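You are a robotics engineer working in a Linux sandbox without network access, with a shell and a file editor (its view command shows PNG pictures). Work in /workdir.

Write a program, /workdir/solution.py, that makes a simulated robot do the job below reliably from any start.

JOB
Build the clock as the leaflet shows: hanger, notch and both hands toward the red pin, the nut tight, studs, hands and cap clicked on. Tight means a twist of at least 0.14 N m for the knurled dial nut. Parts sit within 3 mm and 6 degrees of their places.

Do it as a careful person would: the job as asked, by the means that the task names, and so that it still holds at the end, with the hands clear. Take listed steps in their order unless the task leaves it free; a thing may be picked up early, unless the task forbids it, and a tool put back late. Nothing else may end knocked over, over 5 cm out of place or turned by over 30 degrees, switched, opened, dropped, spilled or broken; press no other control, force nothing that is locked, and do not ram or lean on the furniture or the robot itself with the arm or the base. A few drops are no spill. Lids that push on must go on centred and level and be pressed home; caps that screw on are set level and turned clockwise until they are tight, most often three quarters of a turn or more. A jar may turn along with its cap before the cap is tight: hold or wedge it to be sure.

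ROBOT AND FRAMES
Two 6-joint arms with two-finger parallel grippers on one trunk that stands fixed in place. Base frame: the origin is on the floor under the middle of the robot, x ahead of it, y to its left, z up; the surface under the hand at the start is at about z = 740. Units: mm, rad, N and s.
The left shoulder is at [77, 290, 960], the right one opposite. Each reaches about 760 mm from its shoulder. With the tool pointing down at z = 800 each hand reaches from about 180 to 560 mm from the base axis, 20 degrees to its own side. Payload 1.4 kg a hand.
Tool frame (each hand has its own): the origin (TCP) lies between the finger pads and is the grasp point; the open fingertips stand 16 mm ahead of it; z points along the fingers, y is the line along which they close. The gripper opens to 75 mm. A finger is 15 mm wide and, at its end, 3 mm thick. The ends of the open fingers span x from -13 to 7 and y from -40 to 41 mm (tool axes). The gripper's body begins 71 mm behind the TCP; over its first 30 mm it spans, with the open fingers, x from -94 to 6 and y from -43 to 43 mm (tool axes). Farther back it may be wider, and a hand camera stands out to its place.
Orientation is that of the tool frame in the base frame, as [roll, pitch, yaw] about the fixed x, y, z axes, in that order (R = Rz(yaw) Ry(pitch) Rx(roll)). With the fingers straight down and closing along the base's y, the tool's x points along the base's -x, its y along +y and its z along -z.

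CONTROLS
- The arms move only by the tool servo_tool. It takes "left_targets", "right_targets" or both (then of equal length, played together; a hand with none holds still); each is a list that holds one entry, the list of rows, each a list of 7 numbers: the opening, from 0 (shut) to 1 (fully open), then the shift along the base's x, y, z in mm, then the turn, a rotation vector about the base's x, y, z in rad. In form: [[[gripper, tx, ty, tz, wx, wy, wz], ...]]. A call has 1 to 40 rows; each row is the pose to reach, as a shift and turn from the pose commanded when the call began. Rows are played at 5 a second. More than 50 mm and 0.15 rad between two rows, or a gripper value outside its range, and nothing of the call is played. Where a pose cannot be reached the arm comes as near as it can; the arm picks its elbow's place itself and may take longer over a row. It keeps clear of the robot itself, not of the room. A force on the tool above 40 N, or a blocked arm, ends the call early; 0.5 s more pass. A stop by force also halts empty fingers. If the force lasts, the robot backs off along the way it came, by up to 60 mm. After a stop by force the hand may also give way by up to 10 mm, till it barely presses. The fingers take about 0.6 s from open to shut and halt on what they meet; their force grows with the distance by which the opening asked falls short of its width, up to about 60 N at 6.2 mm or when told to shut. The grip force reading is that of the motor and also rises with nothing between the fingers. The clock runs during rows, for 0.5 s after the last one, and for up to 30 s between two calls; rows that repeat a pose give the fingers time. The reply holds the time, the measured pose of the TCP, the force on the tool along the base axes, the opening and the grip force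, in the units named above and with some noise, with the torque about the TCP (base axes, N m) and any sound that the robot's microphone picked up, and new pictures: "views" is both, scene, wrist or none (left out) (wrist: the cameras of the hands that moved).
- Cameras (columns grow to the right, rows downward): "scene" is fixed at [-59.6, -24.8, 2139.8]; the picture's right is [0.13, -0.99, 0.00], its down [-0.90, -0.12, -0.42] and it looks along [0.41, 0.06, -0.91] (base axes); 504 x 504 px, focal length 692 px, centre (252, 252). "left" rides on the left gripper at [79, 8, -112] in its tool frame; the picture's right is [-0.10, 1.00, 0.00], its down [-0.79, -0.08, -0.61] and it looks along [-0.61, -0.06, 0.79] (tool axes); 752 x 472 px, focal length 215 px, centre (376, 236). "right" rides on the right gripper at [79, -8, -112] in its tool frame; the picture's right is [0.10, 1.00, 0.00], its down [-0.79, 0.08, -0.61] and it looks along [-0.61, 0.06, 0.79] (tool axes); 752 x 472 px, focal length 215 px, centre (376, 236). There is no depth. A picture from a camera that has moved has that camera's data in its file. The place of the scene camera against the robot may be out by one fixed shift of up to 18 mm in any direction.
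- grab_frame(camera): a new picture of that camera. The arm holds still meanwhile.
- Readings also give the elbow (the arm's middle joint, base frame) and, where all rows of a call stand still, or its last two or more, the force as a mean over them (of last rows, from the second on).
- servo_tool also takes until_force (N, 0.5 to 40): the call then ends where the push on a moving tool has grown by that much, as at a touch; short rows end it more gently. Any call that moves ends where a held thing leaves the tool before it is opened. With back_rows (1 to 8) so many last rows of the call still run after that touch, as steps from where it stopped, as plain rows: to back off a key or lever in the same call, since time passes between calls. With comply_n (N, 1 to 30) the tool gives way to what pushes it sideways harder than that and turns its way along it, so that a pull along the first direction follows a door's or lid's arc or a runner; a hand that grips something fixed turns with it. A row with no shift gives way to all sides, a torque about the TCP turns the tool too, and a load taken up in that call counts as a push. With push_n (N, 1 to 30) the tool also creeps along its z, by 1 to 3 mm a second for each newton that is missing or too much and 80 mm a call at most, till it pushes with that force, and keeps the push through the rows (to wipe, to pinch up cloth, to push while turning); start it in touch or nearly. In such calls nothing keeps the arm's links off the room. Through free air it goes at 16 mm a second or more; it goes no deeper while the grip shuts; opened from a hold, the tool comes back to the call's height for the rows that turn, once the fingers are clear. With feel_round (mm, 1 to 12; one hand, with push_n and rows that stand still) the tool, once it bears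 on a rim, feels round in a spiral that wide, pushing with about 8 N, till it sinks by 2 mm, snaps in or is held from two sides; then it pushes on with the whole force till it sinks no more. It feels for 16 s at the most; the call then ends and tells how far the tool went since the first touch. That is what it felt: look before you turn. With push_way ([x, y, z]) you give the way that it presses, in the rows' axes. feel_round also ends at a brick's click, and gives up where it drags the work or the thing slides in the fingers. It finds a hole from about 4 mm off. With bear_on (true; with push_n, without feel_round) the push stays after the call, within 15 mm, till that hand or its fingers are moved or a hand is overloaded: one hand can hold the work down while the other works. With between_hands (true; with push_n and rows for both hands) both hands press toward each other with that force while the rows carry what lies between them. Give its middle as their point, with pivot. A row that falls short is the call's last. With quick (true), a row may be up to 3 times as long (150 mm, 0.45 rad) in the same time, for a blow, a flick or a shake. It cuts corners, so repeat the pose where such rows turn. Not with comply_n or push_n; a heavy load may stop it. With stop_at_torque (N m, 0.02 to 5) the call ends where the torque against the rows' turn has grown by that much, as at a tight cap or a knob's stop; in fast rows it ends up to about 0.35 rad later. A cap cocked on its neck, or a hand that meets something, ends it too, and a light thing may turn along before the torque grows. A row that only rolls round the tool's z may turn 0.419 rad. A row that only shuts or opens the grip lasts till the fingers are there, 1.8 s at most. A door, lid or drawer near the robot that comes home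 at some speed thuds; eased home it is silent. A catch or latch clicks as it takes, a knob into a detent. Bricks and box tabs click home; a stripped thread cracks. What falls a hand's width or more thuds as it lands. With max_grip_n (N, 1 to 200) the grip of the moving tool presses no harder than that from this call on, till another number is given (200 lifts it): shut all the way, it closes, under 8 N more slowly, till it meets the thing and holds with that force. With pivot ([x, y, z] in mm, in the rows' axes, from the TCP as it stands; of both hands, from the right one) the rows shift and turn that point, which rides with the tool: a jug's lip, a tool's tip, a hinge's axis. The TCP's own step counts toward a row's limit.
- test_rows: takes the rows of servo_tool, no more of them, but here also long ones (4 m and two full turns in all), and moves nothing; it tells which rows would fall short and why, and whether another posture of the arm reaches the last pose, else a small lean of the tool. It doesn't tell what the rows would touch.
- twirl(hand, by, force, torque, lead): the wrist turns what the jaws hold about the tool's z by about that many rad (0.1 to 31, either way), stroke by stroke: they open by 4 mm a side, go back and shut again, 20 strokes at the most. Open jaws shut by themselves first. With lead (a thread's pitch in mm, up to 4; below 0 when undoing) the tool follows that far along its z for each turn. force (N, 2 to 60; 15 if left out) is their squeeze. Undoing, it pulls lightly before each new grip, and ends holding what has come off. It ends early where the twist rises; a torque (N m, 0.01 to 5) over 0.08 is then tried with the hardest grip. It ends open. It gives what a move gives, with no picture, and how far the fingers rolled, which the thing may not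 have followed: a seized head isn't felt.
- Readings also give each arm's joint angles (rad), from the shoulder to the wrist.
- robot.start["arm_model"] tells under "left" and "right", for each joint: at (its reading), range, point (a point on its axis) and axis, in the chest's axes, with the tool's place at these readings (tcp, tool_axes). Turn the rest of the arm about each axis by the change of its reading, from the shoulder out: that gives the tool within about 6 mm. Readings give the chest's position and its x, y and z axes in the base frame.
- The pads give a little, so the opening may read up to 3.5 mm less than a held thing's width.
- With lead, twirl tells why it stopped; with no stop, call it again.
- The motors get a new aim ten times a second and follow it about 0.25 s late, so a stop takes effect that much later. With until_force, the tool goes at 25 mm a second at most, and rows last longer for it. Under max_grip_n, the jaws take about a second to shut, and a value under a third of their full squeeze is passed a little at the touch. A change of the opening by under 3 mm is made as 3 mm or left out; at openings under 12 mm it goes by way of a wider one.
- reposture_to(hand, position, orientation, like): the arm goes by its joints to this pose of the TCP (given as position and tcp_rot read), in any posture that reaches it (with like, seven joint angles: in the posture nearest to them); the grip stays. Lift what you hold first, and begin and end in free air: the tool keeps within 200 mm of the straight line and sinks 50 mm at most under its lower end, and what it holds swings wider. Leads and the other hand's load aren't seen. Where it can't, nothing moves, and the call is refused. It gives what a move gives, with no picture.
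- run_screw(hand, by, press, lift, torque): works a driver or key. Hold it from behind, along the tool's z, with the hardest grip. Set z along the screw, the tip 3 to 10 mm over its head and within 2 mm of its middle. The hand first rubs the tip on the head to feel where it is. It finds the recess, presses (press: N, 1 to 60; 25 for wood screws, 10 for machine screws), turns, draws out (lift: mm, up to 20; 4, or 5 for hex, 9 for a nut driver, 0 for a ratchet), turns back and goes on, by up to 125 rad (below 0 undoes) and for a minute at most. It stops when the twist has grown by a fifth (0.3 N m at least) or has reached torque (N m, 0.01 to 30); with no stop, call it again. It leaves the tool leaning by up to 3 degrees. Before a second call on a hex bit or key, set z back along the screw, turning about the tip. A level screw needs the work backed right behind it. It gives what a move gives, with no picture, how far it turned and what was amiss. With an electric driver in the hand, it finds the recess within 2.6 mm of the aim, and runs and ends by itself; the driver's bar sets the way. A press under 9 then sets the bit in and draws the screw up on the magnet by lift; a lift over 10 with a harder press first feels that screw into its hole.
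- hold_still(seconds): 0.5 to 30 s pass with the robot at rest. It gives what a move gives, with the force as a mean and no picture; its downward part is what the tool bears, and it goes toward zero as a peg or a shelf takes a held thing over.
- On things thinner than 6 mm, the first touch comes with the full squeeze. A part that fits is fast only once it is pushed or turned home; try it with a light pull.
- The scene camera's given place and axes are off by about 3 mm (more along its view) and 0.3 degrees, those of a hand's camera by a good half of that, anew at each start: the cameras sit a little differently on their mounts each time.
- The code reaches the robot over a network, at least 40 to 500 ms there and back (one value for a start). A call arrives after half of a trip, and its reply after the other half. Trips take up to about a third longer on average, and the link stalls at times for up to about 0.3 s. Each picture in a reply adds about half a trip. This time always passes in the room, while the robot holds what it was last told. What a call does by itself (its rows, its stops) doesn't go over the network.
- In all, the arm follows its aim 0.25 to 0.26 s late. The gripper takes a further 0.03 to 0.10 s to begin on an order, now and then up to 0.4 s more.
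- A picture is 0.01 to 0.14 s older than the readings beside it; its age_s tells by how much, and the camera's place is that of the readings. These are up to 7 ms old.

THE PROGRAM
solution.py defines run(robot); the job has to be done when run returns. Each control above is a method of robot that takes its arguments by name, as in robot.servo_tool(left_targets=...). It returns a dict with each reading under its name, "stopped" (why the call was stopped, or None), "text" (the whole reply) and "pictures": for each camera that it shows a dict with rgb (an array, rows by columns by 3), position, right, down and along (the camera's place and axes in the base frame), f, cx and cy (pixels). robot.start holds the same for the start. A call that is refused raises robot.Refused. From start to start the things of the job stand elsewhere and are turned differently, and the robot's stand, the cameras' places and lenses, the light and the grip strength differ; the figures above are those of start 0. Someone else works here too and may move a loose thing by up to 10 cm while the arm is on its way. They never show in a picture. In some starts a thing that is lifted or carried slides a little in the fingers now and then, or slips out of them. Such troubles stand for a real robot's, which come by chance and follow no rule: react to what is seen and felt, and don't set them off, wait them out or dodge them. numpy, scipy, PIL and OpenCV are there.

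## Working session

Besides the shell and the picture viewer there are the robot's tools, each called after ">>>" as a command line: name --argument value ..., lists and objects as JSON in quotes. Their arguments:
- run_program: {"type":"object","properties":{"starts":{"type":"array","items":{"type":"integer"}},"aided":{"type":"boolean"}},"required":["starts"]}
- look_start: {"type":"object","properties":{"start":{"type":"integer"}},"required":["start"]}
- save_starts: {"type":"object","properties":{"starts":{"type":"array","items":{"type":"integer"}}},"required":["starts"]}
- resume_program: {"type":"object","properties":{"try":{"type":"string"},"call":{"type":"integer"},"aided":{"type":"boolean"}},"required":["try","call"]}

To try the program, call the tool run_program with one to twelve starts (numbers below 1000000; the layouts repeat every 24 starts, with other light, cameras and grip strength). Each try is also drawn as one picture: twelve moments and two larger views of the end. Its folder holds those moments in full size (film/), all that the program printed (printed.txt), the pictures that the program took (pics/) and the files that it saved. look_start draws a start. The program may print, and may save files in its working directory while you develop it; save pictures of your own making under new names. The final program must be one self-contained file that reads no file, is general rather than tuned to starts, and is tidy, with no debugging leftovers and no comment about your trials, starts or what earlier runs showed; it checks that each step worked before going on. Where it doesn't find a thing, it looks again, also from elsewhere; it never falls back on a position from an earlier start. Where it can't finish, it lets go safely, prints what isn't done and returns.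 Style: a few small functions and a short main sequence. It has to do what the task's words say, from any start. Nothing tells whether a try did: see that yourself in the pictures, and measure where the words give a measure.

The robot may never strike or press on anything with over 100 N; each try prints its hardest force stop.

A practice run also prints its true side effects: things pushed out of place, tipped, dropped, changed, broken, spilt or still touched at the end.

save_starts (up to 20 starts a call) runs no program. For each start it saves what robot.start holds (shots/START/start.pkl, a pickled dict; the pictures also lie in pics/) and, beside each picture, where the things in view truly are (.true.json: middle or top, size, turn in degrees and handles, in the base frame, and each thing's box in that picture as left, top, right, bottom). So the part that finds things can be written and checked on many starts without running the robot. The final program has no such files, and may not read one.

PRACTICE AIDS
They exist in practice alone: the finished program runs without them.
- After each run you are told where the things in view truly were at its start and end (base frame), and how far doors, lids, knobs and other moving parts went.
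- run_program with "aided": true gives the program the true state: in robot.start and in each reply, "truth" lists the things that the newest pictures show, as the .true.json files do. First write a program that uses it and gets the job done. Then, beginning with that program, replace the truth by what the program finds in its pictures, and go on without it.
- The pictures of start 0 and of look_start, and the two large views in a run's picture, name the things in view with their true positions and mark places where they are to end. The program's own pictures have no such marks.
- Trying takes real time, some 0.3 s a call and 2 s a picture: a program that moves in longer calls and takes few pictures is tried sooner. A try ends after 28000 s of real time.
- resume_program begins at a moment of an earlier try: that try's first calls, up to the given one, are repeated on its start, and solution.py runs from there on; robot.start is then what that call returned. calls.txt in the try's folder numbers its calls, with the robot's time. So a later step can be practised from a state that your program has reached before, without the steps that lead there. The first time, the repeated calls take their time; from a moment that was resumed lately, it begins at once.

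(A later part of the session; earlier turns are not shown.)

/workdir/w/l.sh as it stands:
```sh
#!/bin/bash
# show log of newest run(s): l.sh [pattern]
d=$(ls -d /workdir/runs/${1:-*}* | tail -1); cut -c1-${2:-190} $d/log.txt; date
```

View /workdir/runs/074_start26/film.png

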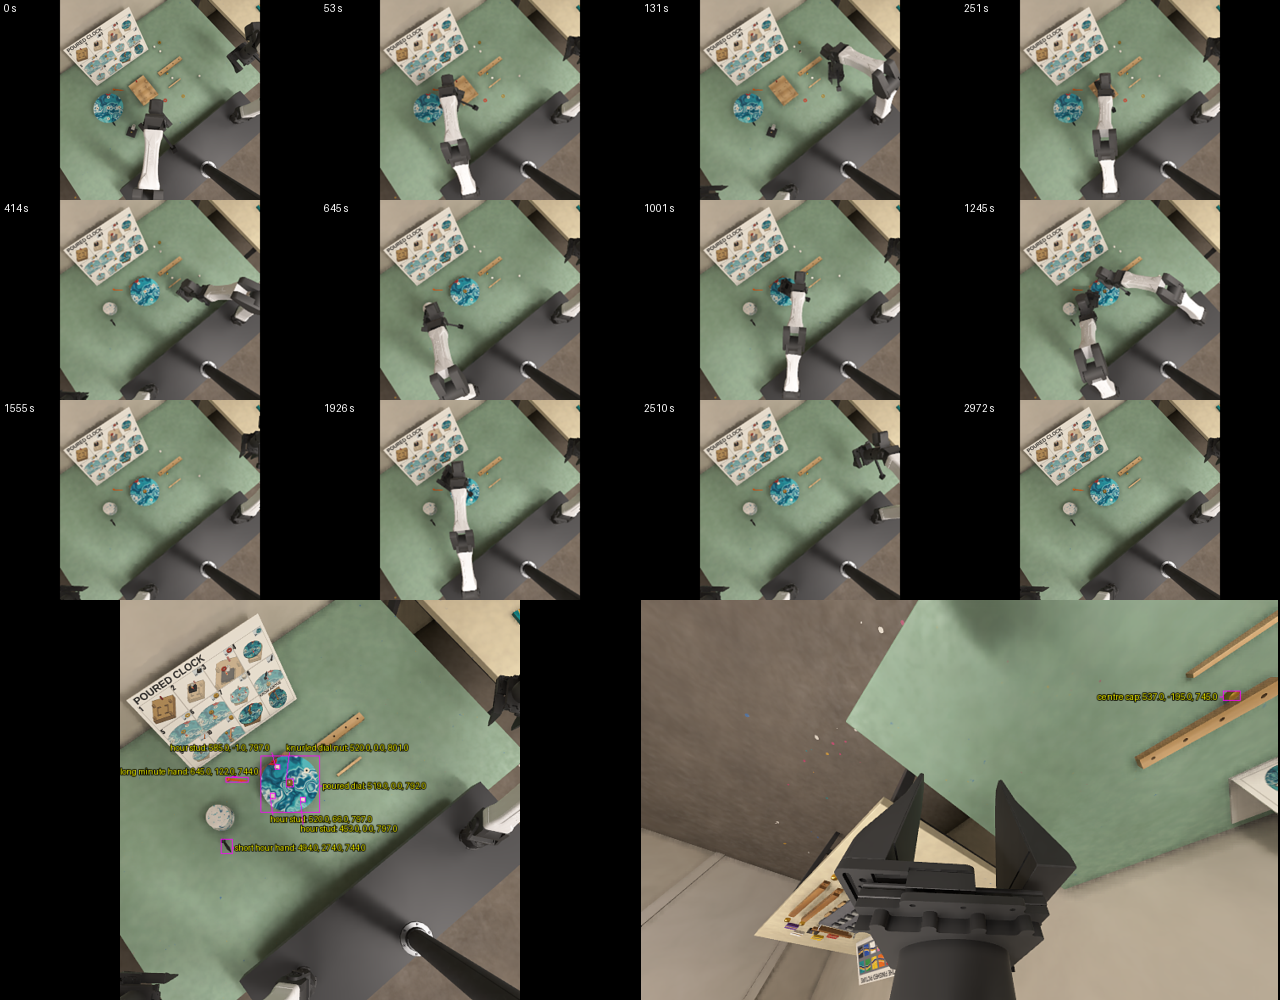

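```bash
cd /workdir; w/l.sh 074_start26 150 | sed -n '/===== 9/,/480 pick/p;/===== 6/,/picked/p'; ls runs/074_start26/film; python3 - <<'E'
import cv2,numpy as np,glob
fs=sorted(glob.glob('/workdir/runs/074_start26/film/*'))
ims=[cv2.resize(cv2.imread(f)[20:260,140:440],None,fx=2,fy=2,interpolation=cv2.INTER_CUBIC) for f in (fs[7],fs[8],fs[10],fs[11])]
cv2.imwrite('/workdir/w/a.png',np.r_[np.c_['1',ims[0],ims[1]],np.c_['1',ims[2],ims[3]]])
E
w/l.sh 074_start39 150 | grep -v "stroke 0\.\|twist\|press\|can_follow\|still True\|line_up\|built\|picked" | cut -c1-130 | sed -n '/===== 8/,$p' | grep -v "sink.* 13\.\| 8\.[0-9]\]\| 9\.[0-9]\]"
```

```text
===== 6 the nut call 173 time 455.80 real 338
174 pick right nut [ 743.4 -290.8  740. ] lean 0 [ 735.2 -290.8  756.8] h0 t50 r0
176   still True [ 742.1 -289.7  740. ] yaw 0.00 TRUE [743.0, -293.0, 744.0] yaw -12.0 tilt 0
180     sink r [ 2.2 -2.8 -0.8] F [-3.4, -0.5, 0.7]
181   picked, opening 19.40 tool off [ 3.  -2.8 -0.7]
===== 9 stud 2 call 384 time 1259.50 real 1108
386 pick right stud [ 739.4 -242.   740. ] lean 0 [ 730.8 -245.1  764.1] h20 t55 r0
389   still True [ 736.9 -240.9  740. ] yaw 0.00 TRUE [739.0, -244.0, 747.0] yaw -104.0 tilt 0
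392     sink r [ 0.1 -2.6  0. ] F [-3.5, -0.5, -0.6]
394 search stud [ 736.9 -240.9  740. ]
## the stud can't be found
480 pick right stud [ 687.4 -253.2  740. ] lean 0 [ 681.1 -253.2  766.1] h0 t40 r0
00_0s.png
01_53s.png
02_131s.png
03_251s.png
04_414s.png
05_645s.png
06_1001s.png
07_1245s.png
08_1555s.png
09_1926s.png
10_2510s.png
11_2972s.png
===== 8 stud 1 call 476 time 1088.80 real 1097
478 pick left stud [348.6  65.4 740. ] lean 0 [346.4  67.3 767.3] h-40 t25 r0
483     sink l [-0.4 -0.4 -0.2] F [-0.2, 0.1, 0.4]
487   hold change [ 0.8 -0.1  0.6] 0.0 deg seat change [ 1.3  1.2 -0.2] held [508.3 117.5 809.6] TRUE [518.0, 117.0, 818.0] yaw 1.
494     sink l [ 1.9 -0.1  3.6] F [-0.9, 1.1, 4.1]
   !! 495 None snap 
495     push l 23 moved [-0.2  0.2 -0.2] snap
===== 9 stud 2 call 496 time 1137.90 real 1147
498 pick right stud [664.4 -50.9 740. ] lean 0 [656.6 -53.7 764.8] h20 t50 r0
504     sink r [-1.3  1.2 -2.5] F [-1.9, -0.2, 0.8]
508   hold change [ 0.  0. -0.] -0.0 deg seat change [ 0.1 -0.7  0.2] held [575.1  51.7 807.1] TRUE [586.0, 51.0, 815.0] yaw -85.0
514     sink r [1.  2.1 6.9] F [-2.6, -2.7, 3.4]
516     sink r [0.7 0.9 3.5] F [-2.9, -2.6, 2.6]
   !! 517 None snap 
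517     push r 23 moved [-0.4 -0.   0.5] snap
===== 10 stud 3 call 518 time 1199.10 real 1211
520 pick right stud [522.3 -55.1 740. ] lean 0 [522.3 -62.4 765.5] h90 t45 r0
525     sink r [-0.7  0.8 -2.4] F [1.5, -0.5, -0.4]
529   hold change [ 0.7 -0.5  1.1] -0.0 deg seat change [ 0.3  2.5 -0. ] held [443.3  51.3 808.4] TRUE [452.0, 50.0, 816.0] yaw -6
532     sink l [-1.1 -2.1 12.3] F [1.1, 0.2, 3.7]
535     sink r [2.4 1.4 4.7] F [-1.7, -1.3, 4.6]
   !! 536 None snap 
536     push r 23 moved [-0.4 -0.3 -0.5] snap
===== 11 stud 4 call 537 time 1252.10 real 1260
539 pick right stud [ 229.8 -226.9  740. ] lean 0 [ 230.5 -230.9  767. ] h100 t30 r0
546     sink r [-1.3  0.2 -0.3] F [0.8, 0.0, 0.9]
550   hold change [0.  0.4 0.5] 0.0 deg seat change [-0.4  0.5  0.3] held [509.3 -13.  806.3] TRUE [518.0, -14.0, 814.0] yaw 15.0 
557     sink r [1.5 2.5 3.2] F [-0.5, -0.9, 3.5]
   !! 558 None snap 
558     push r 23 moved [-0.8 -0.4 -0.6] snap
===== 12 the hour hand call 559 time 1312.60 real 1324
561 pick left hour hand [509.4 177.8 740. ] lean 0 [505.5 178.7 760.5] h-13 t30 r0
566     sink l [-1.9 -0.8 -1.4] F [-1.9, 0.3, 1.5]
570   hold change [ 0.9 -0.2  1.1] 0.4 deg seat change [-0.   1.9 -0.3] held [508.5  50.3 842.6] TRUE [539.0, 48.0, 847.0] yaw -89
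572     sink l [ 1.1  0.2 19.7] F [-1.8, 1.1, 5.1]
576     sink l [-0.1 -0.2  4.5] F [-0.7, -0.9, 3.2]
   !! 577 None snap 
577     push l 23 moved [-0.6  0.2 -0. ] snap
===== 13 the minute hand call 578 time 1363.50 real 1362
579 pick left minute hand [402.2  15.  740. ] lean 0 [402.7  15.3 761.1] h-152 t15 r0
581   still False [402.2  15.  740. ] yaw -162.46 TRUE [382.0, 4.0, 744.0] yaw 107.0 tilt 0
581 search minute hand [402.2  15.  740. ]
584   found [402.9  15.2 740. ] lean 0 TRUE [382.0, 4.0, 744.0] yaw 107.0 tilt 0
589     sink l [-0.6  1.1 -0.7] F [0.1, 0.3, 0.0]
593   hold change [0.7 0.6 0.7] 0.2 deg seat change [0.9 1.  1.3] held [508.7  52.8 840.6] TRUE [551.0, 52.0, 843.0] yaw -90.0 til
595     sink l [ 0.1  2.  14.6] F [2.2, -2.4, 5.1]
597     sink l [ 2.7  1.  14.2] F [2.3, -1.2, 5.5]
599     sink l [-0.1  0.7 10.4] F [3.2, -2.0, 4.7]
600     sink l [ 2.1 -0.9 14.6] F [3.3, -0.5, 5.7]
604     sink l [-0.9  0.   3.4] F [-0.3, 0.9, 2.8]
   !! 605 None snap 
605     push l 23 moved [-0.4 -0.2 -0.5] snap
===== 14 the cap call 606 time 1452.10 real 1428
607 pick right cap [ 386.2 -269.9  740. ] lean 0 [ 381.1 -270.8  760.4] h10 t35 r0
612     sink r [ 0.6 -0.1  0.4] F [0.4, -0.6, 0.0]
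616   hold change [0.5 0.8 0.3] -0.0 deg seat change [-0.5  1.   0.3] held [510.   52.  840.6] TRUE [520.0, 51.0, 847.0] yaw -39.0
619     sink r [0.8 1.1 3.5] F [-1.5, -1.5, 3.0]
   !! 620 None snap 
620     push r 23 moved [-0.6 -0.7 -0.8] snap
## END at step 15 of 15 calls 623 time 1502.10 real 1460
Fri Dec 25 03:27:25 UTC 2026
```

View /workdir/w/a.png

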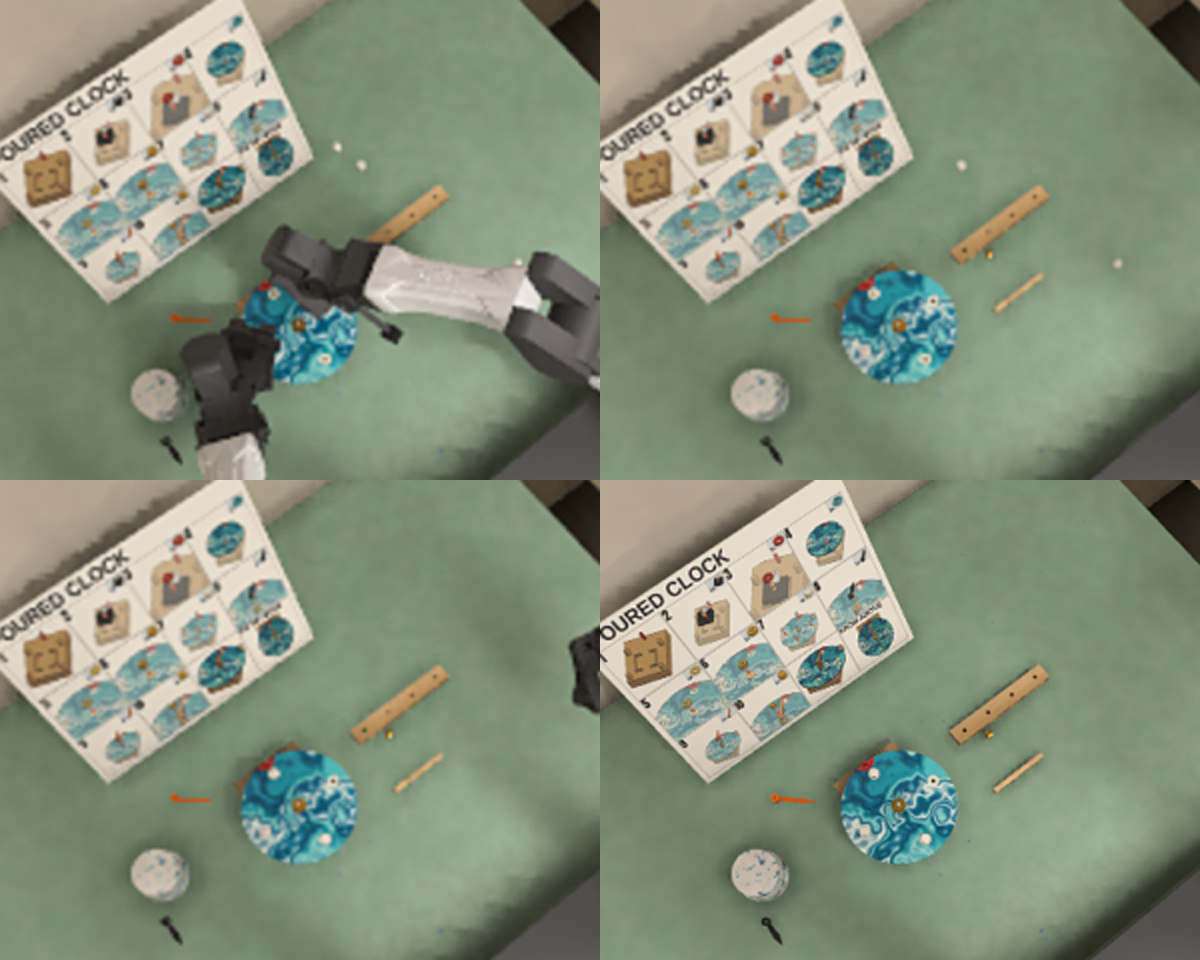

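```bash
cd /workdir; wc -l src/*.py; cat src/a_geometry.py src/b_arm.py src/c_things.py
```

```text
  157 src/a_geometry.py
  181 src/b_arm.py
   76 src/c_things.py
  235 src/d_vision.py
  201 src/e_survey.py
  154 src/f_planning.py
  157 src/g_bench.py
  204 src/h_handling.py
  308 src/i_steps.py
 1673 total
"""Builds the poured-clock kit on its jig with two soft-jointed arms.

The hand cameras survey the table, which finds the parts and calibrates both
arms against them. Each part is then fetched (by way of a free spot if it lies
awkwardly), felt onto its seat and checked. Lengths are in mm, poses are 4x4
matrices in the table's frame, and angles are degrees except for the joints.
"""
import itertools
from contextlib import suppress

import cv2
import numpy as np
from numpy.linalg import inv, norm
from scipy.cluster.hierarchy import fcluster, linkage
from scipy.spatial import ConvexHull
from scipy.spatial.distance import pdist
from scipy.spatial.transform import Rotation

X, Y, Z = np.eye(3)
TABLE = 740.0


class Trouble(Exception):
    """A step didn't work."""


# ---------------------------------------------------------------- geometry

def frame(shift=(0, 0, 0), turn=(0, 0, 0)):
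    """Poses from shifts and rotation vectors; leading axes broadcast."""
    shift, turn = np.broadcast_arrays(np.asarray(shift, float), np.asarray(turn, float))
    pose = np.zeros(shift.shape[:-1] + (4, 4))
    rotation = Rotation.from_rotvec(turn.reshape(-1, 3).copy()).as_matrix()
    pose[..., :3, :3] = rotation.reshape(shift.shape + (3,))
    pose[..., :3, 3] = shift
    pose[..., 3, 3] = 1
    return pose


def about(axis, degrees):
    return frame(turn=np.multiply.outer(np.radians(degrees), axis))


def place(pose):
    return pose[..., :3, 3]


def turn_of(pose):
    return Rotation.from_matrix(pose[..., :3, :3]).as_rotvec()


def carry(pose, points):
    return points @ np.swapaxes(pose[..., :3, :3], -1, -2) + place(pose)[..., None, :]


def raised(pose, height):
    return frame(np.multiply.outer(height, Z)) @ pose


def heading_of(vector):
    return np.degrees(np.arctan2(vector[..., 1], vector[..., 0]))


def yaw_of(pose):
    return heading_of(pose[..., :3, 0])


def lean_of(pose):
    return np.degrees(np.arccos(np.clip(pose[..., 2, 2], -1, 1)))


def wrapped(degrees):
    return (degrees + 180) % 360 - 180


def attitude(heading, tilt, roll=0):
    """The tool pointing down, then tilted forward toward a heading."""
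    return about(Z, heading) @ about(Y, 180 - np.asarray(tilt)) @ about(Z, roll)


def aimed(spot, turn, point):
    """The tool's pose with that attitude which puts its own point on a spot."""
    return frame(spot) @ turn @ frame(-np.asarray(point, float))


def disc(diameter, low, high, x=0, y=0):
    angle = np.linspace(0, 2 * np.pi, 16 if diameter < 40 else 64, endpoint=False)
    rim = np.c_[np.cos(angle), np.sin(angle)] * diameter / 2 + (x, y)
    return np.array([(*point, z) for z in (low, high) for point in rim])


def box(*spans):
    return np.array(list(itertools.product(*spans)), float)


# -------------------------------------------------------------- kinematics

AXES = np.array([Z, Y, Y, Y, Z, X])
LINKS = frame([(20, 0, 0), (0, 0, 264), (245, 0, 60), (74, 0, 0), (0, 0, 0), (166.3, 0, -44)])
FLANGE = about(Y, 90)
LOWEST = np.array([-1.9, -1.4, -1.4, -1.48, -1.45, -2.0])
HIGHEST = np.array([1.9, 1.95, 1.3, 1.48, 1.45, 2.0])
WEIGHTS = ((1, (0, 0, 132), 11.8), (2, (122, 0, 60), 8.8), (3, (50, 0, 20), 4.4),
           (4, (30, 0, 0), 3.9), (5, (60, 0, 0), 5.9))    # link, centre, N
REACH = 508                             # nearer to full stretch, friction reads as a great force
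STIFFNESS = np.array([80, 80, 80, 10, 10, 10.0])          # N m / rad
FRICTION = np.array([3, 7, 5, 4, 3, 3]) / 1000            # rad by which a joint trails
PLAY = np.array([2.1, 0, 0, 0, 1.0, 0]) / 1000            # rad by which a link trails its motor


def chain(q):
    """The six joints' frames and the tool's pose, from the arm's root."""
    turns, pose, joints = frame(turn=q[..., None] * AXES), np.eye(4), []
    for j in range(6):
        joints.append(pose @ turns[..., j, :, :])
        pose = joints[-1] @ LINKS[j]
    return joints, pose @ FLANGE


def joints_for(pose, reach=516):
    """Inverse of chain, with the wrist kept within reach of the shoulder; also gives the room to
    spare, below 0 if the pose is too far off or brings the wrist too near to the trunk."""
    flange = pose @ inv(FLANGE)
    wrist = place(flange @ inv(LINKS[5]))
    swing = np.arctan2(wrist[..., 1], wrist[..., 0])
    m = about(Z, -np.degrees(swing)) @ flange
    pitch = np.arctan2(-m[..., 2, 0], m[..., 0, 0])
    out = np.hypot(wrist[..., 0], wrist[..., 1]) - 20 - 74 * np.cos(pitch)
    up = wrist[..., 2] + 74 * np.sin(pitch)
    upper, fore, span = 264, np.hypot(245, 60), np.hypot(out, up)
    bend = np.arccos((span.clip(20, reach) ** 2 - upper ** 2 - fore ** 2) / (2 * upper * fore))
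    shoulder = np.arctan2(out, up) - np.arctan2(fore * np.sin(bend), upper + fore * np.cos(bend))
    elbow = bend - np.arctan2(245, 60)
    q = np.stack([swing, shoulder, elbow, pitch - shoulder - elbow,
                  np.arcsin(np.clip(m[..., 1, 0], -1, 1)),
                  np.arctan2(-m[..., 1, 2], m[..., 1, 1])], -1)
    from_trunk = np.hypot(np.maximum((out + 20) * np.cos(swing) - 90, 0), np.maximum(up + 60, 0))
    return q, np.minimum(reach - span, 2 * (from_trunk - 66))


def jacobian(q, point=(0, 0, 0)):
    """How far a point of the tool moves for each joint's turn: (..., 6, 3), mm / rad."""
    joints, tool = chain(q)
    spot = place(tool @ frame(point))
    return np.stack([np.cross(joint[..., :3, :3] @ axis, spot - place(joint))
                     for joint, axis in zip(joints, AXES)], -2)


def gravity_torques(q):
    joints, _ = chain(q)
    torques = np.zeros(q.shape)
    for link, centre, weight in WEIGHTS:
        spot = place(joints[link] @ frame(centre))
        for j in range(1, link + 1):
            lever = np.cross(joints[j][..., :3, :3] @ AXES[j], spot - place(joints[j]))
            torques[..., j] -= weight * lever[..., 2] / 1000
    return torques


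# ------------------------------------------------------------------ the arms

# What is off in an arm, as (usual value, spread): its root's shift and lean, its joints' zeros
# and their sag per N m, and its camera's shift and turn on the hand.
ROOT_SHIFT, ROOT_LEAN, ZEROS, SAG, CAMERA_SHIFT, CAMERA_TURN = (
    slice(0, 3), slice(3, 6), slice(6, 12), slice(12, 18), slice(18, 21), slice(21, 24))
USUAL, SPREAD = np.array(
    [(0, 10), (0, 8), (0, 6), (0, .008), (0, .018), (0, .001)]
    + [(0, .008), (0, .008), (0, .012), (0, .04), (0, .04), (0, .04)]
    + [(0, 1e-4), (.0005, .0005), (.003, .0015), (.009, .007), (.028, .014), (0, 1e-4)]
    + [(0, .4)] * 3 + [(0, .003)] * 3).T
CLEAR = 860                             # a height above everything on the table but the leaflet
HAND = np.r_[box((-94, 6), (-44, 44), (-64,)), box((0,), (-40, 40), (16,)), box((95,), (0,), (-112, -96))]


def pose_read(reply, name):
    turn = Rotation.from_euler("xyz", reply[name + "_tcp_rot"]).as_rotvec()
    return frame(reply[name + "_position"], turn)


def camera_read(picture):
    axes = np.transpose([picture[key] for key in ("right", "down", "along")])
    return frame(picture["position"], Rotation.from_matrix(axes).as_rotvec())


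class Arm:
    """One arm with its calibration. Its poses are true ones, its joints as the motors read.
    It is steered by the pose of what it holds, or is about to take: hold, in the tool's frame."""

    def __init__(self, robot, name):
        self.robot, self.name = robot, name
        self.side = 1 if name == "left" else -1
        self.root = frame((60, 300 * self.side, 960))
        self.errors, self.table_tone = USUAL.copy(), None
        self.mount = inv(pose_read(robot.start, name)) @ camera_read(robot.start["pictures"][name])
        self.q = self.joints_read(robot.start)
        self.slack = self.lead = self.droop = np.zeros(6)
        self.note(robot.start)
        self.aim, self.aim_known, self.gap = self.q, False, min(self.opening, 75)
        self.hold, self.load, self.parked, self.heard = np.eye(4), None, False, ""

    def joints_read(self, reply):
        return joints_for(inv(self.root) @ pose_read(reply, self.name))[0]

    def note(self, reply):
        q = self.joints_read(reply)
        self.slack = np.clip(self.slack + q - self.q, -PLAY, PLAY)
        self.q, self.reply = q, reply
        self.opening, self.twist = reply[self.name + "_opening"], reply[self.name + "_torque"][2]

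    def true_pose(self, q, errors=None):
        e = self.errors if errors is None else errors
        tool = chain(q + e[ZEROS] + e[SAG] * gravity_torques(q))[1]
        return self.root @ frame(e[ROOT_SHIFT], e[ROOT_LEAN]) @ tool

    def eye(self, errors=None):
        e = self.errors if errors is None else errors
        return frame(e[CAMERA_SHIFT], e[CAMERA_TURN]) @ self.mount

    @property
    def tool(self):
        return self.true_pose(self.q - self.slack)

    @property
    def held(self):
        return self.tool @ self.hold

    def solve(self, tool):
        """The joints that come nearest to a pose of the tool, and the room to spare there."""
        e = self.errors
        q, spare = joints_for(inv(self.root @ frame(e[ROOT_SHIFT], e[ROOT_LEAN])) @ tool, REACH)
        q = q - e[ZEROS] - e[SAG] * gravity_torques(q - e[ZEROS])
        spare = np.minimum(spare, 400 * np.minimum(q - LOWEST, HIGHEST - q).min(-1))
        return np.clip(q, LOWEST, HIGHEST), spare

    def posture(self, pose):
        return self.solve(pose @ inv(self.hold))[0]

    def rows(self, path):
        poses, start = chain(np.array(path))[1], chain(self.aim)[1]
        moves = np.c_[place(poses) - place(start), turn_of(poses @ inv(start))].tolist()
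        return {self.name + "_targets": [[[self.gap / 75, *move] for move in moves]]}

    def can_follow(self, path):
        return "every row is in reach" in self.robot.test_rows(**self.rows(path))["text"]

    def play(self, path, **options):
        """Runs through aims for the joints, a row each."""
        self.parked = False
        for first in range(0, len(path), 40):
            part = path[first:first + 40]
            self.note(self.robot.servo_tool(**self.rows(part), **options))
            self.heard += str(self.reply.get("heard", ""))
            self.aim = part[-1]
            if self.reply["stopped"] or "out of reach" in self.reply["text"]:
                self.aim, self.aim_known = self.q, False
                raise Trouble(f"the {self.name} arm stopped: {self.reply['stopped'] or 'out of reach'}")

    def glide(self, *aims, step=30, rest=2, **options):
        """Moves by the joints through aims, at about step mm a row."""
        path, last = [], self.aim
        for aim in aims:
            poses = chain(np.linspace(last, aim, 9))[1]
            length = norm(np.diff(place(poses), axis=0), axis=1).sum()
            angle = norm(turn_of(poses[1:] @ inv(poses[:-1])), axis=1).sum()
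            bend = abs(aim - last)[2]
            count = int(max(length / step, angle / min(.14, step / 100), bend / min(.06, step / 150))) + 1
            path += list(np.linspace(last, aim, count + 1)[1:])
            last = aim
        self.play(path + [last] * rest, **options)

    def move(self, *postures, **options):
        """Moves through postures, aiming ahead by what friction and load hold back."""
        aims, last = [], self.aim - self.lead - self.droop
        for posture in postures:
            self.lead = np.clip(self.lead + 3 * (posture - last), -FRICTION - PLAY, FRICTION + PLAY)
            aims.append(posture + self.lead + self.droop)
            last = posture
        self.glide(*aims, **options)

    def column(self, tool):
        """Postures straight up from a pose of the tool to where nothing is in the way."""
        return self.solve(raised(tool, np.linspace(0, max(CLEAR + 25 - tool[2, 3], 0), 6)))[0]

    def rise(self):
        """Goes straight up into free air; there an aim that was lost by a stop is set anew."""
        if self.tool[2, 3] < CLEAR + 15:
            self.move(*self.column(self.tool)[1:], step=15, rest=0 if self.aim_known else 2)
        if not self.aim_known:
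            pose = self.root @ chain(np.clip(self.q, LOWEST, HIGHEST))[1]
            with suppress(self.robot.Refused):
                self.note(self.robot.reposture_to(
                    hand=self.name, position=place(pose).tolist(),
                    orientation=Rotation.from_matrix(pose[:3, :3]).as_euler("xyz").tolist()))
                self.aim, self.aim_known = joints_for(inv(self.root) @ pose)[0], True

    def route(self, tool):
        """Postures that lead from free air across and down to a pose of the tool."""
        down = self.column(tool)[::-1] if tool[2, 3] < CLEAR + 15 else self.solve(tool[None])[0]
        across = np.linspace(self.aim, down[0], 7)[1:-1]
        points = HAND if self.load is None else np.r_[HAND, self.load.corners(self.hold)]
        lowest = carry(self.true_pose(across), points)[..., 2].min(1)
        across[:, 1] -= np.maximum(CLEAR - 15 - lowest, 0) / 400
        return np.r_[across, down]

    def travel(self, pose):
        self.rise()
        self.move(*self.route(pose @ inv(self.hold)), rest=3)

    def trim(self, joints=1):
        """From now on, aims ahead by what these joints are now short of their posture."""
        self.droop = (self.aim - self.lead - self.q + self.slack) * joints

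    def sink(self, pose, height, give=5, nudges=np.zeros((1, 6)), via=()):
        """Comes down to a height over a pose, and on till it is there or held up; gives the
        height that is left. At the first stop the joints go through the nudges."""
        while True:
            self.move(*via, *self.posture(raised(pose, height)) + nudges, step=3)
            left = self.held[2, 3] - pose[2, 3]
            is_felt = self.reply[self.name + "_force"][2] > 2
            if left < .7 or left - height > give + 4 * (not is_felt):
                return left
            height, nudges, via = height - np.clip(.75 * left, 1, 6), nudges[-1:], ()

    def pressing(self, force):
        """The aim that presses straight down from here, through the joints' springiness."""
        return self.q - jacobian(self.q, place(self.hold)) @ Z * force / 1000 / STIFFNESS

    def press(self, force):
        self.glide(self.pressing(force), step=15)

    def push(self, force):
        """Presses for a moment, and eases off again."""
        way = np.linspace(self.q, self.pressing(force), 8)
        self.play([*way, *[way[-1]] * 3, *way[::-1], way[0]])

    def set_gap(self, gap, force=200):
        self.gap = gap
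        self.play([self.aim] * 3, max_grip_n=force)


# ------------------------------------------------------------------ the things

def rounded(corners, cut):
    inward = np.sign(corners.mean(0) - corners) * cut
    return np.concatenate([corners + inward * (1 - axis) for axis in (X, Y, Z)])


def blade(*widths):
    return np.array([(x, side * width / 2, z) for x, width in widths
                     for side in (1, -1) for z in (0, 1.5)])


# Convex pieces with their colours. The origin is under a thing's axis; x points to the red pin.
STUD_HOLES = 66.2 * np.array([Y, X, -X, -Y])
SHAPES = {
    "jig": [("wood", rounded(box((-60, 100), (-60, 60), (0, 30)), .8)),
            ("red", disc(7.5, 30, 57.2, 88.7))]
    + [("wood", disc(14, 30, 48.7, x, y)) for x in (-48.2, 48.2) for y in (-48.2, 48.2)],
    "dial": [("teal", disc(180, 0, 6)), ("red", box((78, 82), (-7, 7), (6, 6.1))),
             ("white", disc(20.5, 6, 6.1))] + [("white", disc(18.4, 6, 6.1, *h[:2])) for h in STUD_HOLES],
    "movement": [("black", rounded(box((-28, 28), (-28, 28), (0, 16)), 2)),
                 ("white", np.r_[box((15.5,), (-10, 10), (16, 16.6)), disc(20, 16, 16.6, 40.4)]),
                 ("brass", disc(8, 16, 36)), (None, disc(5, 36, 58.5))],
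    "rubber washer": [("red", disc(24, 0, 2.8))],
    "brass washer": [("brass", disc(21.8, 0, 1.6))],
    "nut": [("brass", disc(21, .6, 8.4))],
    "stud": [("grey", disc(13.8, 5, 14)), ("grey", disc(5, 0, 5))],
    "hour hand": [("black", disc(13.8, 0, 7.8)), ("black", blade((7, 5.5), (29, 10.5), (45, .5)))],
    "minute hand": [("orange", disc(13.8, 0, 8)), ("orange", blade((7, 5.5), (44, 7.5), (71, .5)))],
    "cap": [("brass", np.r_[disc(13, 0, 8.4), disc(7, 11, 11)])],
    "rack": [("wood", box((-14, 14), (-95, 95), (0, 14)))],
    "rail": [("wood", box((-3.8, 3.8), (-49.5, 49.5), (0, 12.3)))],
    "cup": [(None, disc(92, 0, 52))],
    "mark": [],
}
ROUND = ("rubber washer", "brass washer", "nut", "stud", "cap")


class Thing:
    def __init__(self, name, pose=None, pieces=None):
        self.name, self.pose, self.pieces = name, pose, pieces or SHAPES[name]
        self.has_fallen = False

    @property
    def is_round(self):
        return self.name in ROUND and abs(self.pose[2, 2]) > .99

    @property
    def floor(self):
        """The height of the top that it lies on."""
        lowest = self.corners()[:, 2].min()
        return lowest if lowest > TABLE + 12 else TABLE

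    def distance_to(self, pose):
        return norm(self.corners(pose) - self.corners(), axis=1).max()

    def corners(self, pose=None):
        points = np.concatenate([corners for _, corners in self.pieces])
        return carry(self.pose if pose is None else pose, points)


# A finger's sections as (z, least x, most x, thickness).
FINGER = ((16.3, -4, 3.5, 2.4), (14.9, -5.5, 5.7, 2.6), (-3, -20.3, 6, 5.6), (-10, -29, 6.5, 8),
          (-30, -50, 6.5, 21), (-52, -94, 6.5, 27), (-68, -94, 6.5, 27))


def fingers(gap, sections):
    one = np.concatenate([box((low, high), (0, thick), (z,)) for z, low, high, thick in sections])
    return [("black", (one + gap / 2 * Y) * (1, side, 1)) for side in (1, -1)]


def gripper(gap):
    body = [("black", box((-94, 5), (-44, 44), (-88, -64))), ("black", disc(62, -200, -88, -44))]
    return body + [piece for pair in zip(FINGER, FINGER[1:]) for piece in fingers(gap, pair)]
```

```bash
cd /workdir; cat src/h_handling.py
```

```text
# -------------------------------------------------------------------- handling

NIMBLE = np.array([.1, .3, .3, 1, 1, .2])       # how well each joint does for small steps
FLEX = 2                                # by which the fingers seem longer when they bear on something
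LANDINGS = 24
RUB = 2.2 * np.array([(0, 0), (1, 0), (-1, 0), (0, 1), (0, -1), (0, 0)])


class Moved(Trouble):
    """A thing isn't as it was when its move was planned, so that is to be planned anew."""


def come_down(arm, pose, flat):
    """Lowers the open fingers round a part; gives the height at which they are held up. Round a
    flat one they go down to the table, and land once more if they have slid along it."""
    arm.move(*arm.posture(raised(pose, np.array([23, 16]))), step=6)
    arm.trim(AXES @ Y)
    height = arm.sink(raised(pose, -4 * flat), 1 + 3 * flat, give=3) - 4 * flat
    if flat and norm((place(arm.held) - place(pose))[:2]) > 2:
        arm.sink(raised(pose, height), .5, via=[arm.posture(raised(pose, height + 6))])
    arm.droop = np.zeros(6)
    return height


def pick(bench, arm, thing, grasp):
    """Takes a part off the table, after a last look at it."""
    width, height, squeeze = GRIPS[thing.name]
    planned, flat = thing.pose, thing.name.endswith("washer")
    bench.reach(arm, raised(planned, 30), width + ROOM, inv(grasp))
    if not bench.is_still_there(thing, bench.look(arm)):
        bench.search(thing, place(planned))
        if thing.distance_to(planned) > 4:
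            raise Moved(f"the {thing.name} has moved")
        bench.reach(arm, raised(planned, 30), width + ROOM, inv(grasp))
    left = come_down(arm, thing.pose, flat)
    if left > 3:
        bench.search(thing, place(thing.pose))
        raise Trouble(f"the fingers don't get down to the {thing.name}")
    if flat or left > 1:
        arm.press(min(squeeze / 2, 5) * flat)
    arm.set_gap(0, squeeze)
    if not .6 * width < arm.opening < width + 6:
        arm.set_gap(width + ROOM)
        bench.search(thing, place(thing.pose))
        raise Moved(f"the fingers missed the {thing.name}")
    arm.hold = inv(arm.tool) @ thing.pose
    arm.hold = frame(-place(arm.hold @ frame(height * Z)) * Y) @ arm.hold
    arm.load, arm.taken = thing, (arm.held, arm.hold, arm.opening)


def bring(arm, pose):
    """Carries the load to a pose and makes sure that it is still there."""
    arm.travel(pose)
    if arm.opening < arm.taken[2] / 2:
        raise Trouble(f"the {arm.load.name} has slipped out")


def let_go(arm, pose):
    """Opens the fingers on the load, which stays in that pose."""
    part, arm.load = arm.load, None
    part.pose = pose
    arm.set_gap(GRIPS[part.name][0] + ROOM)


def let_go_of_dial(arm, pose, gap):
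    """Opens the fingers that far and draws them off the dial's rim."""
    arm.set_gap(gap)
    arm.load.pose, arm.load, arm.droop = pose, None, np.zeros(6)
    tool = arm.tool if gap < 20 else pose @ inv(arm.hold)
    arm.move(*arm.solve(tool @ frame(np.outer((0, -15, -32), Z)))[0], step=6)


def put_down(bench, arm, pose):
    bring(arm, raised(pose, 14))
    arm.sink(raised(pose, -4), 3, give=3)
    arm.press(0)
    if arm.load.name == "dial":
        return let_go_of_dial(arm, pose, 33)
    part = arm.load
    let_go(arm, frame((place(arm.held) - place(pose)) * (1, 1, 0)) @ pose)
    if part.name == "stud":
        bench.search(part, place(pose))


def recover(bench):
    """Raises the arms, looks for what they have lost and puts back what they still hold."""
    for arm in bench.arms * 2:
        with suppress(Trouble):
            arm.rise()
    for arm in bench.arms:
        if arm.load is None:
            continue
        arm.play([arm.aim] * 3)
        if arm.opening < arm.taken[2] / 2:
            lost, arm.load, arm.droop = arm.load, None, np.zeros(6)
            lost.has_fallen = True
            bench.search(lost, place(arm.held))
        else:
            bench.park(bench.other(arm))
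            pose, arm.hold, _ = arm.taken
            put_down(bench, arm, pose)


def set_aside(bench, thing, tops_later):
    """Moves a part, or else a neighbour that is in its way, to a free spot; tells if it could."""
    around = sorted((norm(place(other.pose) - place(thing.pose)), k)
                    for k, other in enumerate(bench.loose) if other.pose is not None)
    for part in [bench.loose[k] for distance, k in around if distance < 50]:
        tops = bench.tops(bench.things(part))
        move = move_aside(bench.arms, part, tops, np.maximum(tops, tops_later))
        if move:
            arm, grasp, spot, _ = move
            pick(bench, arm, part, grasp)
            put_down(bench, arm, spot)
            return True
    return False


def fetch(bench, thing, seats, toll=None):
    """Takes a part so that it can go to one of its seats; gives the arm and that seat."""
    for _ in range(12):
        if thing.pose is None:
            bench.search(thing, place(bench.cup.pose))
        tops = bench.tops(bench.things(thing))
        tops[abs(tops - thing.floor) < 1] -= 4
        move = next_move(bench.arms, thing, seats, tops, toll)
        try:
            if move:
                arm, grasp, target, is_seat = move
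                pick(bench, arm, thing, grasp)
                if is_seat:
                    return arm, target
                put_down(bench, arm, target)
            elif not set_aside(bench, thing, tops):
                break
        except Moved:
            continue
    bench.search(thing, place(thing.pose))
    raise Trouble(f"there is no way to take the {thing.name}")


def as_seen(thing, view):
    """A fixed thing's pose as one view has it, which goes best with that posture of the arm."""
    seen = Thing(thing.name, thing.pose)
    return seen.pose if fit(seen, [view], (3, 3, 1, 0, 0, .02)) > .3 else thing.pose


def line_up(bench, arm, base, seat, entry):
    """Brings the load over its seat on a base; sees how it sits in the fingers, and gives the
    seat as it is seen from there. One view tells little of the depth, so the least slide that
    explains it is taken, and a thin washer can hardly have slid up or down. A hand's blade is
    half hidden by a finger, so its turn is believed only in part."""
    bring(arm, raised(seat, entry + 14))
    view, load = bench.look(arm), Thing(arm.load.name, arm.held)
    if fit(load, [view], (2, 2, 2, 0, 0, .1)) > .35:
        ray, slid = place(load.pose) - place(view.camera), place(load.pose) - place(arm.held)
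        doubt = ray * (1, 1, 8 if load.name.endswith("washer") else 1)
        turned = yaw_of(inv(arm.held) @ load.pose) * load.name.endswith("hand")
        arm.hold = (inv(arm.tool) @ frame(-.85 * ray * (doubt @ slid) / (doubt @ ray))
                    @ load.pose @ about(Z, -np.clip(turned / 2, -2, 2)))
    view.labels[view.cover(load.pieces, load.pose, 5)] = UNSEEN
    return as_seen(base, view) @ inv(base.pose) @ seat


def landings(arm, seat, entry, capture):
    """Lowers the load onto its seat time after time, each time where the hole most likely is,
    and rubs it round there; yields the height at which it is held up."""
    offsets = np.moveaxis(np.indices((41, 41)), 0, -1) / 4 - 5
    chance = np.exp(-norm(offsets, axis=-1) ** 2 / 6)
    slopes = jacobian(arm.posture(seat), place(arm.hold))
    steer = (np.linalg.pinv(slopes * NIMBLE[:, None]) * NIMBLE)[:2]
    wanted, shift, level, way = np.zeros(2), np.zeros(2), entry, []
    for count in range(LANDINGS):
        way.append(arm.posture(raised(seat, level + 5)) + shift @ steer)
        rub = RUB @ about(Z, 50 * count)[:2, :2] if count else RUB[:1]
        level = arm.sink(seat, max(level - 5.5, -3), 4.5, (shift + rub) @ steer, way)
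        landed = (place(arm.held) - place(seat) - FLEX * arm.tool[:3, 2])[:2]
        yield level
        way = [arm.posture(raised(seat, level + 7)) + shift @ steer]
        chance *= 1 - .8 * np.exp(-(norm(offsets - landed, axis=-1) / capture) ** 4)
        best = offsets.reshape(-1, 2)[cv2.GaussianBlur(chance, (0, 0), 2.5).argmax()]
        shift, wanted = np.clip(shift + best - wanted + (wanted - landed) / 2, -6, 6), best
    raise Trouble(f"the {arm.load.name} doesn't find its seat")


def slide_on(arm, seat, entry, deep):
    """Threads the load on the shaft till it is no more than deep above its seat."""
    next(level for level in landings(arm, seat, entry, 1) if level < deep)


def snap_on(arm, seat, entry, capture):
    """Finds the load's hole or pin and pushes it home, till it is heard to snap."""
    arm.heard, pushed = "", []
    for count, level in enumerate(landings(arm, raised(seat, -4), entry + 4, capture)):
        spot = place(arm.held) * (1, 1, 3)
        in_vain = sum(norm(spot - other) < 2.5 for other in pushed)
        if level < min(6.4 + count / 5, 9.5) and in_vain < 1 + (level < 6.4):
            with suppress(Trouble):
                arm.push(23 + 4 * in_vain)
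            pushed.append(spot)
        if "snap" in arm.heard:
            return
```

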